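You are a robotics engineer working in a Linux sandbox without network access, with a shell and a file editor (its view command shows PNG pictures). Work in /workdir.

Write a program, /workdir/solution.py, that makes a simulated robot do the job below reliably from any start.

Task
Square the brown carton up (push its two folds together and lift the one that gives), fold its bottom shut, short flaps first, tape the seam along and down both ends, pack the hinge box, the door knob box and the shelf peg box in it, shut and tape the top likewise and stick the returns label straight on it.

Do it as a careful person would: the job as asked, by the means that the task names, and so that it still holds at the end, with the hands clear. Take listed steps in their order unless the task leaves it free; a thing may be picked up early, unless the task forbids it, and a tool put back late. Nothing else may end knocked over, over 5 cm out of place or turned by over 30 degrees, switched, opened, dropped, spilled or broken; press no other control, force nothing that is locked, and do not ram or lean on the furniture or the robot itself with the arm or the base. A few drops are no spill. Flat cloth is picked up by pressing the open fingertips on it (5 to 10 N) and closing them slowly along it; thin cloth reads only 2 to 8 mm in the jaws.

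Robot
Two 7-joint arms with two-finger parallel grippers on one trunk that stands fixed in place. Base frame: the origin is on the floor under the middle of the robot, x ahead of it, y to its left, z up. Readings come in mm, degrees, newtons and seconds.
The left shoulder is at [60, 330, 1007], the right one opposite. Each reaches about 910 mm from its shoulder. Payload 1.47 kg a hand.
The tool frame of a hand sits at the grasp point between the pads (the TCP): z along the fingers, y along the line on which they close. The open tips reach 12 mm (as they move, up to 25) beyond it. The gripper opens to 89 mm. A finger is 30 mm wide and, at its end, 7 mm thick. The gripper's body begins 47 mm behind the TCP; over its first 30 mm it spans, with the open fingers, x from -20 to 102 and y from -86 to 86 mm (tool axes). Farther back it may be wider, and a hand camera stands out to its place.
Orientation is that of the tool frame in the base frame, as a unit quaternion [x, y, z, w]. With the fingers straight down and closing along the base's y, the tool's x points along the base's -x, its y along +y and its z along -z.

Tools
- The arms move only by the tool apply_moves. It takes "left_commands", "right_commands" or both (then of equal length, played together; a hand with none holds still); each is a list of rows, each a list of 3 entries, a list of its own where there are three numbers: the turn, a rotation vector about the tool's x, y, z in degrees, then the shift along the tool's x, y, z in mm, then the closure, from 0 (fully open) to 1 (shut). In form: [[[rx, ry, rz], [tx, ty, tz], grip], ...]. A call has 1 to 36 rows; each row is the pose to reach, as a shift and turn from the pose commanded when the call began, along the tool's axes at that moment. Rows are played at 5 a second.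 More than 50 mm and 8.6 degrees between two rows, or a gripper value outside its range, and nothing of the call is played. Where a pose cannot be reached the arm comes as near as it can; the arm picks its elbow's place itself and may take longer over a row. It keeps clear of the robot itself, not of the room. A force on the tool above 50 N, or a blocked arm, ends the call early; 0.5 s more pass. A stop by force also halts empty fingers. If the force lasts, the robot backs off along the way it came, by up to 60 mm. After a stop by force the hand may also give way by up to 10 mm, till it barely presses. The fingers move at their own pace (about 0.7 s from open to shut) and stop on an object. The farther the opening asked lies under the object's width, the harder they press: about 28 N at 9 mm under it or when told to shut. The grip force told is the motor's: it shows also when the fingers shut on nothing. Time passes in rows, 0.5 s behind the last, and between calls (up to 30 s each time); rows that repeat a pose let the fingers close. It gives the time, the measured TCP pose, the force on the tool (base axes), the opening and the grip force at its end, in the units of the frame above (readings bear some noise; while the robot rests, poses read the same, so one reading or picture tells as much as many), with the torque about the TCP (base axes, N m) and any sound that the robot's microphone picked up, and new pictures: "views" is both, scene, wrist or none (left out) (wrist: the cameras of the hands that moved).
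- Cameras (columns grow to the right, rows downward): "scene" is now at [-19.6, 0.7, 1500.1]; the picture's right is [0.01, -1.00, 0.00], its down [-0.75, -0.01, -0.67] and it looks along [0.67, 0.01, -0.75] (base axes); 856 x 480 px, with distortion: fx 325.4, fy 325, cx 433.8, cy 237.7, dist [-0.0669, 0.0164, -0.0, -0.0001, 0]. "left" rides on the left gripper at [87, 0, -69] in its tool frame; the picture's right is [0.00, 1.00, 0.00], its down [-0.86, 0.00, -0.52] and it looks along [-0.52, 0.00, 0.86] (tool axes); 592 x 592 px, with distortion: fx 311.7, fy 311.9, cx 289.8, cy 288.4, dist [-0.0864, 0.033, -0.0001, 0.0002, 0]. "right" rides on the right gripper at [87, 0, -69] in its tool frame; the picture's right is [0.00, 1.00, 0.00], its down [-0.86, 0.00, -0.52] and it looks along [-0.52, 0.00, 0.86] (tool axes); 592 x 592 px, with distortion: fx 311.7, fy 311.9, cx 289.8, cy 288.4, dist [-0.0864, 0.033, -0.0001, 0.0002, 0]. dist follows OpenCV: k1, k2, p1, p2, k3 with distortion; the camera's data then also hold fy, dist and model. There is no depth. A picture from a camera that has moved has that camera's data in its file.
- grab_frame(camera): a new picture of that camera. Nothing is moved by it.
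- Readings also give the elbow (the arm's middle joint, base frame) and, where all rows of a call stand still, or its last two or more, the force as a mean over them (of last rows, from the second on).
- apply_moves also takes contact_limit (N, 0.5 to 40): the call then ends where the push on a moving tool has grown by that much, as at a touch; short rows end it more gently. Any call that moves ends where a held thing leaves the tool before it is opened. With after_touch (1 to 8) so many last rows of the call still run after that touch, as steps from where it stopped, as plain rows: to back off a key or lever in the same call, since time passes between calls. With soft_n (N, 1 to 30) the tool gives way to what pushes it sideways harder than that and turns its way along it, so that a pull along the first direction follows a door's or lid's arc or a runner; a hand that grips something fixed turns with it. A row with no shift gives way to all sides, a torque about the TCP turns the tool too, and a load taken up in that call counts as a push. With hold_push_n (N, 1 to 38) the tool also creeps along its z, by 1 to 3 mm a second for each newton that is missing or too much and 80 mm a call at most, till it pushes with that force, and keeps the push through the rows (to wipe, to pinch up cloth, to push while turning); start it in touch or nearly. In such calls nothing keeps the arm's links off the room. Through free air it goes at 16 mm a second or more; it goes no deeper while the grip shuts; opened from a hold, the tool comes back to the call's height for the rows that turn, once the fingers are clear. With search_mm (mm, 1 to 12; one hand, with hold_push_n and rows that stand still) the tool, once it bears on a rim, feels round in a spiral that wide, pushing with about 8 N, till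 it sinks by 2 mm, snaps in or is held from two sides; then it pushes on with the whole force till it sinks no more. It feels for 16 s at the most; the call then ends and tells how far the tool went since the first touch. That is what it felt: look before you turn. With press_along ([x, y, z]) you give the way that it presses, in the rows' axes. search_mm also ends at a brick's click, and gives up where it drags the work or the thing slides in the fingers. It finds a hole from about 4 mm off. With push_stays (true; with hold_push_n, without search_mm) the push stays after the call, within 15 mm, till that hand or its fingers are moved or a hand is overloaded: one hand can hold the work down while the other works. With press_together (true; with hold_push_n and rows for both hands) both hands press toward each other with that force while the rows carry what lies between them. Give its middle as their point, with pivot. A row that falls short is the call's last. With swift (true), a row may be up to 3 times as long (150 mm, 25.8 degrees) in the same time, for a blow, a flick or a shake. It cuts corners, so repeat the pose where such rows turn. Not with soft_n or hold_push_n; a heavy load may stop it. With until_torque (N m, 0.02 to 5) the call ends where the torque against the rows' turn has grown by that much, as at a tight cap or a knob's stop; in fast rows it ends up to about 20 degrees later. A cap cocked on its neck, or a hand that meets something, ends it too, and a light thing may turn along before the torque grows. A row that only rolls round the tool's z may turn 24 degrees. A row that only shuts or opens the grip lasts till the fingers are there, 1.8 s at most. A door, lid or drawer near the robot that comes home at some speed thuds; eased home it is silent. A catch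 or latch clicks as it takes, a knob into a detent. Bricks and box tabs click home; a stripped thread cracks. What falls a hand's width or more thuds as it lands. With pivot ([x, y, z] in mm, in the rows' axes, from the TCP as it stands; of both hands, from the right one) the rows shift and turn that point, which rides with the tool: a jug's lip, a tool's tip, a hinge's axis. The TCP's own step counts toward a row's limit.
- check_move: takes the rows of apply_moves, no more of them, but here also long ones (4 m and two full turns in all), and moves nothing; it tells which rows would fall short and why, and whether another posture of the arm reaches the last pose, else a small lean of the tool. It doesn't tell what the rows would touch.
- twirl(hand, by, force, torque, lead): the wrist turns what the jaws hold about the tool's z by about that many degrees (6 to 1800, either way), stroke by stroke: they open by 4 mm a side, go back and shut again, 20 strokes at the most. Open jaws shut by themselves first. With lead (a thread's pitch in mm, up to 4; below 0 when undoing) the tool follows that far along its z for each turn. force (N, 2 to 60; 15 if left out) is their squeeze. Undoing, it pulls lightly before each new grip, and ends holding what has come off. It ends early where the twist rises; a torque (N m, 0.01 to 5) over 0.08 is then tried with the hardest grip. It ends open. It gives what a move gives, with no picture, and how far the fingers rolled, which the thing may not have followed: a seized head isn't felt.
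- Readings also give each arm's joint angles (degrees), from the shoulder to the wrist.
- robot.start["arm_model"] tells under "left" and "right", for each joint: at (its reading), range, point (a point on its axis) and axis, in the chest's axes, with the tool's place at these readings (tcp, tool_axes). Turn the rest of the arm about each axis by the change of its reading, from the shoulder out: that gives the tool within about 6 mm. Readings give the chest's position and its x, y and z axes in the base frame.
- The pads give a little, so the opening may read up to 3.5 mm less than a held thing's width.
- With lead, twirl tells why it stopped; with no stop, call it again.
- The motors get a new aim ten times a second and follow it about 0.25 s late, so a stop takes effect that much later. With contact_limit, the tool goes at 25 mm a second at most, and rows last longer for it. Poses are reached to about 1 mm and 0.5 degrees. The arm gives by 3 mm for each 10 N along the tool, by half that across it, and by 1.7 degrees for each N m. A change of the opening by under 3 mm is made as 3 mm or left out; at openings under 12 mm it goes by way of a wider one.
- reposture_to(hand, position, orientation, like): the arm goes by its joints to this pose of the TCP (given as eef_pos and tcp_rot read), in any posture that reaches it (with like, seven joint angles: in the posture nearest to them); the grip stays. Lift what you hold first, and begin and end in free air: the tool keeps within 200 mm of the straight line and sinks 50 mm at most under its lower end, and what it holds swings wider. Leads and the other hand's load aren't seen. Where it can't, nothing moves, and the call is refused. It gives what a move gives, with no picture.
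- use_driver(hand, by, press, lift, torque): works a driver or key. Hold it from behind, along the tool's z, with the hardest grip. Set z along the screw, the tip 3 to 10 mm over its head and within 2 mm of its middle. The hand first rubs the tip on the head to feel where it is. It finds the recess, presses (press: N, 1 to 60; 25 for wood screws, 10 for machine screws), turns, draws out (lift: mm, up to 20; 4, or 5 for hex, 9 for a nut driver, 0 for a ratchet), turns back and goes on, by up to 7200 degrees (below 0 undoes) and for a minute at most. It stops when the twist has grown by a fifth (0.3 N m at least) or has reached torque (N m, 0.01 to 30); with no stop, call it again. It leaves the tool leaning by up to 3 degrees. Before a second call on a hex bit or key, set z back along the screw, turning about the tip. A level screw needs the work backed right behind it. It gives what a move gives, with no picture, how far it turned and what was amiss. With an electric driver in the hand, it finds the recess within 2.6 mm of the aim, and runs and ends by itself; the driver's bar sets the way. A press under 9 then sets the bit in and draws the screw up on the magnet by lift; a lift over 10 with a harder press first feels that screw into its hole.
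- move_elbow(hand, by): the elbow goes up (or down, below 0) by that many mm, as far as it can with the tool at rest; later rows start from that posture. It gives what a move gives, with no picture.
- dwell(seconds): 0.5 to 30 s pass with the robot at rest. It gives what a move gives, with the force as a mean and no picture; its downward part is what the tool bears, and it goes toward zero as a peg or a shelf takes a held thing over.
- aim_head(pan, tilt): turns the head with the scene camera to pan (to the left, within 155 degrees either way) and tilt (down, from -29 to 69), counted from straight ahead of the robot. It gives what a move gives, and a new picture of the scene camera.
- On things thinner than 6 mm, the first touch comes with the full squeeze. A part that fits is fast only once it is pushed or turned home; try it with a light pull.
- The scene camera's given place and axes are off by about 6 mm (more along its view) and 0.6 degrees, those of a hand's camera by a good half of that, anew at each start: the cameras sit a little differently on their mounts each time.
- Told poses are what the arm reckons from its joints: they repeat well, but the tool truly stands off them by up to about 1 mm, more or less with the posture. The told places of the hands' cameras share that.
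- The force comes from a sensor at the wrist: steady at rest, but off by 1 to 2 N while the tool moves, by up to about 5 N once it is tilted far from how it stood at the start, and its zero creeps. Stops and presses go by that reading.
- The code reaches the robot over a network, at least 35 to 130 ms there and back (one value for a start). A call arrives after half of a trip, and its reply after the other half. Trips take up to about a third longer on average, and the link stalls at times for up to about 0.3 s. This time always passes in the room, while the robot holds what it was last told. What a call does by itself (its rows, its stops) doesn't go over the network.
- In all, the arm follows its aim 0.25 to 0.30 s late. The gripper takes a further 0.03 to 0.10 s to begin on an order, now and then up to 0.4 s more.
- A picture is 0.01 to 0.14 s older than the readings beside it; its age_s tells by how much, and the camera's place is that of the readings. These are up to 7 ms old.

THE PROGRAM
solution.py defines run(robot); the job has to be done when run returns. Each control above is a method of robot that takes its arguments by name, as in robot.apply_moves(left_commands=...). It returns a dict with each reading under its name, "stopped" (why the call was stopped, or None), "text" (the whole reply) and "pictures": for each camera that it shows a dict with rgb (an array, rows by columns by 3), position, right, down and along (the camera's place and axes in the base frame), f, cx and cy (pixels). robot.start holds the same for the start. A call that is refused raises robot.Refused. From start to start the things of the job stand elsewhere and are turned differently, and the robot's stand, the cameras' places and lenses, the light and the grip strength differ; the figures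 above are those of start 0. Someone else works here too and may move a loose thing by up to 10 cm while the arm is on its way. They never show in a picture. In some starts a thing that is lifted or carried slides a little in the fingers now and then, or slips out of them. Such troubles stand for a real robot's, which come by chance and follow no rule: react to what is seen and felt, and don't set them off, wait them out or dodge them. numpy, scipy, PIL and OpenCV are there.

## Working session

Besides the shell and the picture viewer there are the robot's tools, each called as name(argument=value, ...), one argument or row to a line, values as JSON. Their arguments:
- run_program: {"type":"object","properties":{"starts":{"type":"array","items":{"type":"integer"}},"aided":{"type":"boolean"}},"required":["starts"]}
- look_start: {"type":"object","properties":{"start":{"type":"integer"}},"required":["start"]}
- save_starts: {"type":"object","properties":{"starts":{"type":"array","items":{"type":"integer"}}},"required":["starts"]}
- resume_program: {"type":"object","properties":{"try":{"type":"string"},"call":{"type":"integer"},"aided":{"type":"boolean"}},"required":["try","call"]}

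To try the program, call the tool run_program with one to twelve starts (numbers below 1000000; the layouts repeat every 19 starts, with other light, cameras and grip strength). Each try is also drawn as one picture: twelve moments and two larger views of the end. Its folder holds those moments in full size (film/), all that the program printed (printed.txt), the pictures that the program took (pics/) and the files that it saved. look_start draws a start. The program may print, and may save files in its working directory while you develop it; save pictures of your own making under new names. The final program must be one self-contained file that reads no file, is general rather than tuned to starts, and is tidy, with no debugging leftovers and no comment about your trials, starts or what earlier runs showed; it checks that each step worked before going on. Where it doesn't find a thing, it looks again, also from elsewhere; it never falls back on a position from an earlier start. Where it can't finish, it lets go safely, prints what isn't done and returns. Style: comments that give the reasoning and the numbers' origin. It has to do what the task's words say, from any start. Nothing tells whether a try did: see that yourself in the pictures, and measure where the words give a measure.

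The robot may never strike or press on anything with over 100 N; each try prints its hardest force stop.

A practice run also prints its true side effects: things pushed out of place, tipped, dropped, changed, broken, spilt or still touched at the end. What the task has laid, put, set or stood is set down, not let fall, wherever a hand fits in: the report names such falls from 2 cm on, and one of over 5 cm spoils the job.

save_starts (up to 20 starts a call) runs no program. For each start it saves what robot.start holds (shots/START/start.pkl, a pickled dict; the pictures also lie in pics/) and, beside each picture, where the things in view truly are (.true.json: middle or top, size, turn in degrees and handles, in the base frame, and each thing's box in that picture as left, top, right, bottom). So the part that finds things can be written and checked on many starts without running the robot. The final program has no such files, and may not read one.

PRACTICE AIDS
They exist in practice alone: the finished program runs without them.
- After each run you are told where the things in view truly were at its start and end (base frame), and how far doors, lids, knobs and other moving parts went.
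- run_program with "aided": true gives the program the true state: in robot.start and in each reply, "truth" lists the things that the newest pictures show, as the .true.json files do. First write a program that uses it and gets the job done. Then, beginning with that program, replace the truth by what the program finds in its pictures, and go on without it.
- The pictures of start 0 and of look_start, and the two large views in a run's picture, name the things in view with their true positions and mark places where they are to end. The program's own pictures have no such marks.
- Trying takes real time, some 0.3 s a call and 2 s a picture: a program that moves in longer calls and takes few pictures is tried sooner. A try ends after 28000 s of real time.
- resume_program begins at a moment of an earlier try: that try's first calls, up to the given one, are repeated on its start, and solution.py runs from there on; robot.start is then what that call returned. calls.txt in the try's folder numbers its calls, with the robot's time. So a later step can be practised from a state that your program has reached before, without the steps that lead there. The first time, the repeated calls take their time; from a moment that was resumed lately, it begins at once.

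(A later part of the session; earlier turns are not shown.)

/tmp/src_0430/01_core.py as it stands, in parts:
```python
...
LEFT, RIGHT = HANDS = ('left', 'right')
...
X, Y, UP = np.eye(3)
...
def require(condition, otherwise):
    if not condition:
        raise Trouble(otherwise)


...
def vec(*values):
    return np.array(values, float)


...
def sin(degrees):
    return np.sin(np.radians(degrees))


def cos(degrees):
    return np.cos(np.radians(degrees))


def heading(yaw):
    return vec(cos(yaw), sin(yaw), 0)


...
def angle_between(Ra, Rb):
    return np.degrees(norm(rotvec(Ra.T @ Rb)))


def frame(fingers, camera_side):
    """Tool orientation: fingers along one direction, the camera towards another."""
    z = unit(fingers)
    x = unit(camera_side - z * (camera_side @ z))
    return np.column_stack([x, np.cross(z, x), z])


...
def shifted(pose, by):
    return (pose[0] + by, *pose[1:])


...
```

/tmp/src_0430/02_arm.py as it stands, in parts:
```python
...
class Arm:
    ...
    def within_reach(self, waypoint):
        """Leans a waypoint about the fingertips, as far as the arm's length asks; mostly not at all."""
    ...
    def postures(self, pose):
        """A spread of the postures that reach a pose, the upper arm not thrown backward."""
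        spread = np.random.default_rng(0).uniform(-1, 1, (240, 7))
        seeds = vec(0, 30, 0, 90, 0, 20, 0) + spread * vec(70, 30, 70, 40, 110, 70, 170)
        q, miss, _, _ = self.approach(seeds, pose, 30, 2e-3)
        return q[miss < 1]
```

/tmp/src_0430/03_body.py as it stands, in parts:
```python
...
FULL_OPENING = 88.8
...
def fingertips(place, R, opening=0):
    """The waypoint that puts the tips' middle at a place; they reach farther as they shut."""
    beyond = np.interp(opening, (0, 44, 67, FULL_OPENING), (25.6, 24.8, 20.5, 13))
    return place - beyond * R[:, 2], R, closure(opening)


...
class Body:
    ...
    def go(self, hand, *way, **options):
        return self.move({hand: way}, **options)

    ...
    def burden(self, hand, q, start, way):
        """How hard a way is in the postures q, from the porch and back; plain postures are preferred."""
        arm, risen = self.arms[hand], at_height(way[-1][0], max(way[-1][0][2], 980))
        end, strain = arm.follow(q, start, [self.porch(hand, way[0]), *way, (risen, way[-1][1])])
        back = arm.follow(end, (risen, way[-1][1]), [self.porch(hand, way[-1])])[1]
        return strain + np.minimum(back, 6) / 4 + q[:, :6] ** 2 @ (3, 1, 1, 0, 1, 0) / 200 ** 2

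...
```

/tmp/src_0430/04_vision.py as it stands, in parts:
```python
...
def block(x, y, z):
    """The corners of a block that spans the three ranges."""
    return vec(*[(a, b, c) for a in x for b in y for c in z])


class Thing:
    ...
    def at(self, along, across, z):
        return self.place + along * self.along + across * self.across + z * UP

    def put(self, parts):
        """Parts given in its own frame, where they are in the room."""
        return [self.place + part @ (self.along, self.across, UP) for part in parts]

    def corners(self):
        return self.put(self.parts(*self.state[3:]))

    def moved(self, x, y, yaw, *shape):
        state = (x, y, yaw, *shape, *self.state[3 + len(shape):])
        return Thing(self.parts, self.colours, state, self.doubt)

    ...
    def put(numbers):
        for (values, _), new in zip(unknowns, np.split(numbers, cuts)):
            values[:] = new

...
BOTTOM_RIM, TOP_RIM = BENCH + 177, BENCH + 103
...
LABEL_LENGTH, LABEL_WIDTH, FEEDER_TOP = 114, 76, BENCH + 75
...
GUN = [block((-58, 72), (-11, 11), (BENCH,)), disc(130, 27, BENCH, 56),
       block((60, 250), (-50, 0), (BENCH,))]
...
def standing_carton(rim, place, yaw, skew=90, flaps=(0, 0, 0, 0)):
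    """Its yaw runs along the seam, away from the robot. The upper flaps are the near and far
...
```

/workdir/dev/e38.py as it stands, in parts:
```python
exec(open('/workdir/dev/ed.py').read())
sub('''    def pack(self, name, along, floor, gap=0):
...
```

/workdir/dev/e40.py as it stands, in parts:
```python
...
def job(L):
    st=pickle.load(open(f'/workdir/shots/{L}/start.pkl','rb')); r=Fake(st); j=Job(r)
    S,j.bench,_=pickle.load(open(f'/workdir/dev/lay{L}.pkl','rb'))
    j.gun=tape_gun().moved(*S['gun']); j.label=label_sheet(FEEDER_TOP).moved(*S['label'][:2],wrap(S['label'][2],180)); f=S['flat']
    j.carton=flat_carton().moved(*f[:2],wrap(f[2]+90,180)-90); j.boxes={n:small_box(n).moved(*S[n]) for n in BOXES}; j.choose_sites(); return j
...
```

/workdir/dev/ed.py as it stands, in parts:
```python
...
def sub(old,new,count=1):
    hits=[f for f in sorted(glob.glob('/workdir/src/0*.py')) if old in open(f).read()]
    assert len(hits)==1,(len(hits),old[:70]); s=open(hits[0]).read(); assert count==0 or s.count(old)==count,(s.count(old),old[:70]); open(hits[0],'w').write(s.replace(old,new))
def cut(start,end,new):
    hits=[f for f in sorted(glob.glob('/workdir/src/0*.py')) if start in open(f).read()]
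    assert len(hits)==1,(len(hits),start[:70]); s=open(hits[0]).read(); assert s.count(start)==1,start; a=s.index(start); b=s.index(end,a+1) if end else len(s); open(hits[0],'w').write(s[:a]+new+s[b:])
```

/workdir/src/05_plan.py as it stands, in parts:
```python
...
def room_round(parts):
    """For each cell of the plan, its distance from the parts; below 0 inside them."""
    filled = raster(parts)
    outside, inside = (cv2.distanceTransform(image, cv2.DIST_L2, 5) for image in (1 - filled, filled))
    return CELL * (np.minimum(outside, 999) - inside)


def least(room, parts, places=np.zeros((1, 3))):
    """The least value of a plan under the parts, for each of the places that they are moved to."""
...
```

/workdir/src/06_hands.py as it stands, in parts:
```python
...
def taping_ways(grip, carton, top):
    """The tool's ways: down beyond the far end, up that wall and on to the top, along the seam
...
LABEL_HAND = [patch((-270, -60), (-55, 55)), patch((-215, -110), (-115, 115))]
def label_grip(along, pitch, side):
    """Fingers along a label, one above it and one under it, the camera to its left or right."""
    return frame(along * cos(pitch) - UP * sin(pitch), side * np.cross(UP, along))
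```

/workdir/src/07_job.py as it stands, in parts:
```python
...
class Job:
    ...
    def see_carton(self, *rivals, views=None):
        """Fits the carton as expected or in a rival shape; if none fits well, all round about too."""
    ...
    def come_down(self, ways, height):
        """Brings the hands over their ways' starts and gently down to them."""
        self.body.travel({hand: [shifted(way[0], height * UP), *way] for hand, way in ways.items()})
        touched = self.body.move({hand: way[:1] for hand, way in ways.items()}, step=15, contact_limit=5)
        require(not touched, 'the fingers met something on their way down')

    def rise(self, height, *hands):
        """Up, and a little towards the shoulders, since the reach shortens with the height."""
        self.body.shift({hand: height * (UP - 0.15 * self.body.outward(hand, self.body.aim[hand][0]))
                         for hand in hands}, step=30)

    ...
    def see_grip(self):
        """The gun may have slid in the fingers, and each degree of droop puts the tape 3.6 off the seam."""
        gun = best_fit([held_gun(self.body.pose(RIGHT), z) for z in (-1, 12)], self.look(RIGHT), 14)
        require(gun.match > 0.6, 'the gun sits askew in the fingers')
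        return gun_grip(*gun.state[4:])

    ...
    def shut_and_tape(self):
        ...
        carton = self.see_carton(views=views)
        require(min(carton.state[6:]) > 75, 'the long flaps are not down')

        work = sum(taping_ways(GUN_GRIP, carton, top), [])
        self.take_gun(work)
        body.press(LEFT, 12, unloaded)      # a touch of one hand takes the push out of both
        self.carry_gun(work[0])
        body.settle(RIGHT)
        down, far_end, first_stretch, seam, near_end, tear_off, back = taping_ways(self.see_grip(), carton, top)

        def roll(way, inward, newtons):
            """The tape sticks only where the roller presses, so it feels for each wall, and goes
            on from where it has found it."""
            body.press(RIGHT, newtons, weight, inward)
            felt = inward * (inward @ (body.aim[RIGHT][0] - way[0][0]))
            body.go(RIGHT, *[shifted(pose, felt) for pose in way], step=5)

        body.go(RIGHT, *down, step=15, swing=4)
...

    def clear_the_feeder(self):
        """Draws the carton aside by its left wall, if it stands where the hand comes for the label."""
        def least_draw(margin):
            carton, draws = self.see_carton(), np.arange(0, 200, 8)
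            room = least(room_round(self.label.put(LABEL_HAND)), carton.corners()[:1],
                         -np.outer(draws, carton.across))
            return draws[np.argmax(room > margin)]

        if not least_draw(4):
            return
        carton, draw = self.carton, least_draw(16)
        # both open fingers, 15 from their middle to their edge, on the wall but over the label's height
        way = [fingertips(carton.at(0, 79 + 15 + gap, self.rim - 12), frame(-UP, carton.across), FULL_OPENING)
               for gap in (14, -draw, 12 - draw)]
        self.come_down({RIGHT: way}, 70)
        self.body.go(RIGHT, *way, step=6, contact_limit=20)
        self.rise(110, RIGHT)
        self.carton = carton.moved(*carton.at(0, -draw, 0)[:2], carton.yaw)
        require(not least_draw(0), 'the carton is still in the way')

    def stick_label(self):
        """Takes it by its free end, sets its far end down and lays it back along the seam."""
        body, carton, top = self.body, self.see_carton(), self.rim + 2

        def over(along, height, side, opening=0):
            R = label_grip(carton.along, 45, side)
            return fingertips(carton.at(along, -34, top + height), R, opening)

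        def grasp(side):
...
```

View /workdir/runs/083_start72/film.png

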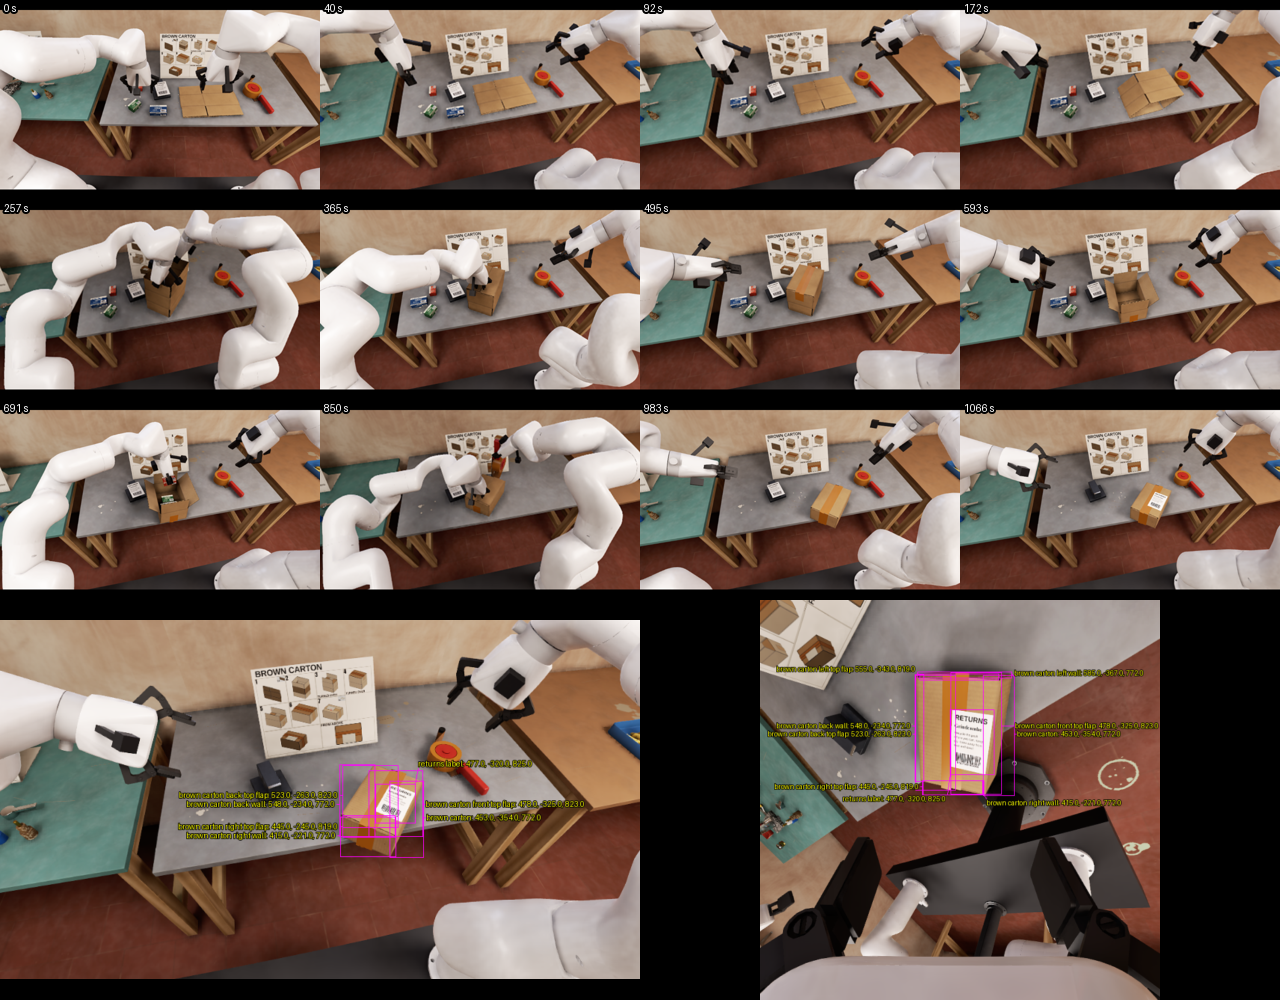

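```bash
cd /workdir; cat > dev/e45.py <<'E'
exec(open('/workdir/dev/e40.py').read().split("if __name__")[0])
END={8:(473,-350,142),10:(452,-311,137),14:(475,-328,140),15:(453,-354,139),13:(490,-314,140),3:(574,-248,142),9:(538,-260,142),11:(524,-271,140),16:(526,-272,141)}
for L,(x,y,yaw) in END.items():
    j=job(L); p=vec(x,y,0)+75*heading(yaw-90); c=standing_carton(TOP_RIM,p,yaw-180); on=-room_round([j.bench])
    B=j.bench
    print(L,'mid',p[:2].round(),'bench x from',B[:,0].min(),'corner room',[int(least(on,[c.at(a,b,0)[None]+block((0,1),(0,1),(0,))])[0]) for a,b in ((0,0),(-114,-79),(-114,79),(114,-79),(-42,-54))])
E
python3 dev/e45.py
```

```text
8 mid [ 519. -291.] bench x from 414.0 corner room [108, -32, 68, 152, 44]
10 mid [ 503. -256.] bench x from 458.0 corner room [48, -92, 20, 80, -24]
14 mid [ 523. -271.] bench x from 458.0 corner room [64, -76, 28, 98, -4]
15 mid [ 502. -297.] bench x from 458.0 corner room [48, -92, 12, 84, -24]
13 mid [ 538. -257.] bench x from 410.0 corner room [132, -8, 96, 164, 64]
3 mid [ 620. -189.] bench x from 562.0 corner room [64, -80, 20, 104, -8]
9 mid [ 584. -201.] bench x from 506.0 corner room [80, -64, 36, 120, 12]
11 mid [ 572. -214.] bench x from 406.0 corner room [172, 32, 132, 208, 104]
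16 mid [ 573. -214.] bench x from 514.0 corner room [64, -80, 24, 104, -8]
```

```bash
cd /workdir; cat > /tmp/p.py <<'E'
exec(open('/workdir/dev/ed.py').read())
cut('''    def clear_the_feeder(self):''','''    def stick_label(self):''','''    def clear_the_feeder(self):
        """Draws the carton to the right along the bench, if it stands where the hand comes for the label."""
        def least_draw(margin):
            room = room_round(self.label.put(LABEL_HAND) + self.gun.put(GUN))
            draws = np.arange(0, 200, 8)
            gaps = least(room, self.see_carton().corners()[:1], -np.outer(draws, Y))
            return draws[np.minimum(gaps, margin).argmax()]

        if not least_draw(4):
            return
        draw, carton = least_draw(16), self.carton
        # Both open fingers lie on the left wall, over the label's height, their edges 15 from their
        # middle. They are set 45 back, so that the line of their pull passes the carton's middle.
        touch = fingertips(carton.at(-45, 79 + 15, self.rim - 12), frame(-UP, carton.across), FULL_OPENING)
        way = [shifted(touch, gap * carton.across - drawn * Y)
               for gap, drawn in ((14, 0), (0, 0), (0, draw), (12, draw))]
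        self.come_down({RIGHT: way}, 70)
        self.body.go(RIGHT, *way, step=6, contact_limit=20)
        self.rise(110, RIGHT)
        self.carton = carton.moved(*(carton.place - draw * Y)[:2], carton.yaw)
        require(not least_draw(0), 'the carton is still in the way')

''')
sub('''        down, far_end, first_stretch, seam, near_end, tear_off, back = taping_ways(self.see_grip(), carton, top)
''','''        grip = self.see_grip()
        down, far_end, first_stretch, seam, near_end, tear_off, back = taping_ways(grip, carton, top)
''')
E
cat dev/ed.py; python3 /tmp/p.py; grep -n "def clear_the_feeder" -A26 src/07_job.py; cat > dev/e44.py <<'E'
exec(open('/workdir/dev/e40.py').read().split("if __name__")[0])
for L in range(19):
    j=job(L); t=j.sites['taping']; b=j.body; top=TOP_RIM+2; side=-1
    c=standing_carton(TOP_RIM,t.place,t.yaw-4); draws=np.arange(0,200,8); room=least(room_round(j.label.put(LABEL_HAND)+j.gun.put(GUN)),c.corners()[:1],-np.outer(draws,Y)); d=draws[np.minimum(room,16).argmax()]
    if not d: continue
    carton=c.moved(*(c.place-d*Y)[:2],c.yaw)
    over=lambda along,h: fingertips(carton.at(along,-34,top+h),label_grip(carton.along,45,side))
    g=fingertips(j.label.at(-43,0,FEEDER_TOP),label_grip(j.label.along,25,side),30)
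    way=[shifted(g,-60*j.label.along+150*UP),g,shifted(g,180*UP),*[over(0,h) for h in (150,95,78)],*[over(57-97*cos(s),97*sin(s)) for s in (40,25,12)],over(-110,80)]
    porch=b.porch(LEFT,way[0]); cost=b.burden(LEFT,b.arms[LEFT].postures(porch),porch,way).min()
    lean=max(angle_between(p[1],b.arms[LEFT].within_reach(p)[1]) for p in way[3:])
    print(L,t.state,f'draw {d} room {room.max():.0f} cost {cost:.1f} lean {lean:.0f} gun {least(room_round(j.gun.put(GUN)),carton.corners()[:1])[0]:.0f}')
E
python3 dev/e44.py
```

```text
import glob
def sub(old,new,count=1):
    hits=[f for f in sorted(glob.glob('/workdir/src/0*.py')) if old in open(f).read()]
    assert len(hits)==1,(len(hits),old[:70]); s=open(hits[0]).read(); assert count==0 or s.count(old)==count,(s.count(old),old[:70]); open(hits[0],'w').write(s.replace(old,new))
def cut(start,end,new):
    hits=[f for f in sorted(glob.glob('/workdir/src/0*.py')) if start in open(f).read()]
    assert len(hits)==1,(len(hits),start[:70]); s=open(hits[0]).read(); assert s.count(start)==1,start; a=s.index(start); b=s.index(end,a+1) if end else len(s); open(hits[0],'w').write(s[:a]+new+s[b:])
740:    def clear_the_feeder(self):
741-        """Draws the carton to the right along the bench, if it stands where the hand comes for the label."""
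742-        def least_draw(margin):
743-            room = room_round(self.label.put(LABEL_HAND) + self.gun.put(GUN))
744-            draws = np.arange(0, 200, 8)
745-            gaps = least(room, self.see_carton().corners()[:1], -np.outer(draws, Y))
746-            return draws[np.minimum(gaps, margin).argmax()]
747-
748-        if not least_draw(4):
749-            return
750-        draw, carton = least_draw(16), self.carton
751-        # Both open fingers lie on the left wall, over the label's height, their edges 15 from their
752-        # middle. They are set 45 back, so that the line of their pull passes the carton's middle.
753-        touch = fingertips(carton.at(-45, 79 + 15, self.rim - 12), frame(-UP, carton.across), FULL_OPENING)
754-        way = [shifted(touch, gap * carton.across - drawn * Y)
755-               for gap, drawn in ((14, 0), (0, 0), (0, draw), (12, draw))]
756-        self.come_down({RIGHT: way}, 70)
757-        self.body.go(RIGHT, *way, step=6, contact_limit=20)
758-        self.rise(110, RIGHT)
759-        self.carton = carton.moved(*(carton.place - draw * Y)[:2], carton.yaw)
760-        require(not least_draw(0), 'the carton is still in the way')
761-
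762-    def stick_label(self):
763-        """Takes it by its free end, sets its far end down and lays it back along the seam."""
764-        body, carton, top = self.body, self.see_carton(), self.rim + 2
765-
766-        def over(along, height, side, opening=0):
3 [ 641. -170.  -35.] draw 40 room 117 cost 0.1 lean 0 gun 210
8 [ 605. -170.  -35.] draw 152 room 57 cost 0.1 lean 0 gun 128
9 [ 605. -170.  -35.] draw 40 room 90 cost 0.1 lean 0 gun 162
10 [ 581. -182.  -39.] draw 144 room 63 cost 0.1 lean 0 gun 140
11 [ 605. -170.  -35.] draw 40 room 100 cost 0.1 lean 0 gun 188
13 [ 605. -170.  -35.] draw 80 room 80 cost 0.1 lean 0 gun 148
14 [ 605. -170.  -35.] draw 160 room 26 cost 0.2 lean 0 gun 37
15 [ 605. -170.  -35.] draw 112 room 70 cost 0.1 lean 0 gun 123
16 [ 605. -170.  -35.] draw 64 room 98 cost 0.1 lean 0 gun 184
```

```bash
cd /workdir; cat src/0*.py > solution.py; awk 'length>110{print FILENAME": "FNR": "length}' src/0*.py; python3 -c "import ast;ast.parse(open('solution.py').read())"; cp -r src /tmp/src_0735; md5sum solution.py
```

```text
896b79c447fef913ec87245f1f0f1603  solution.py
```

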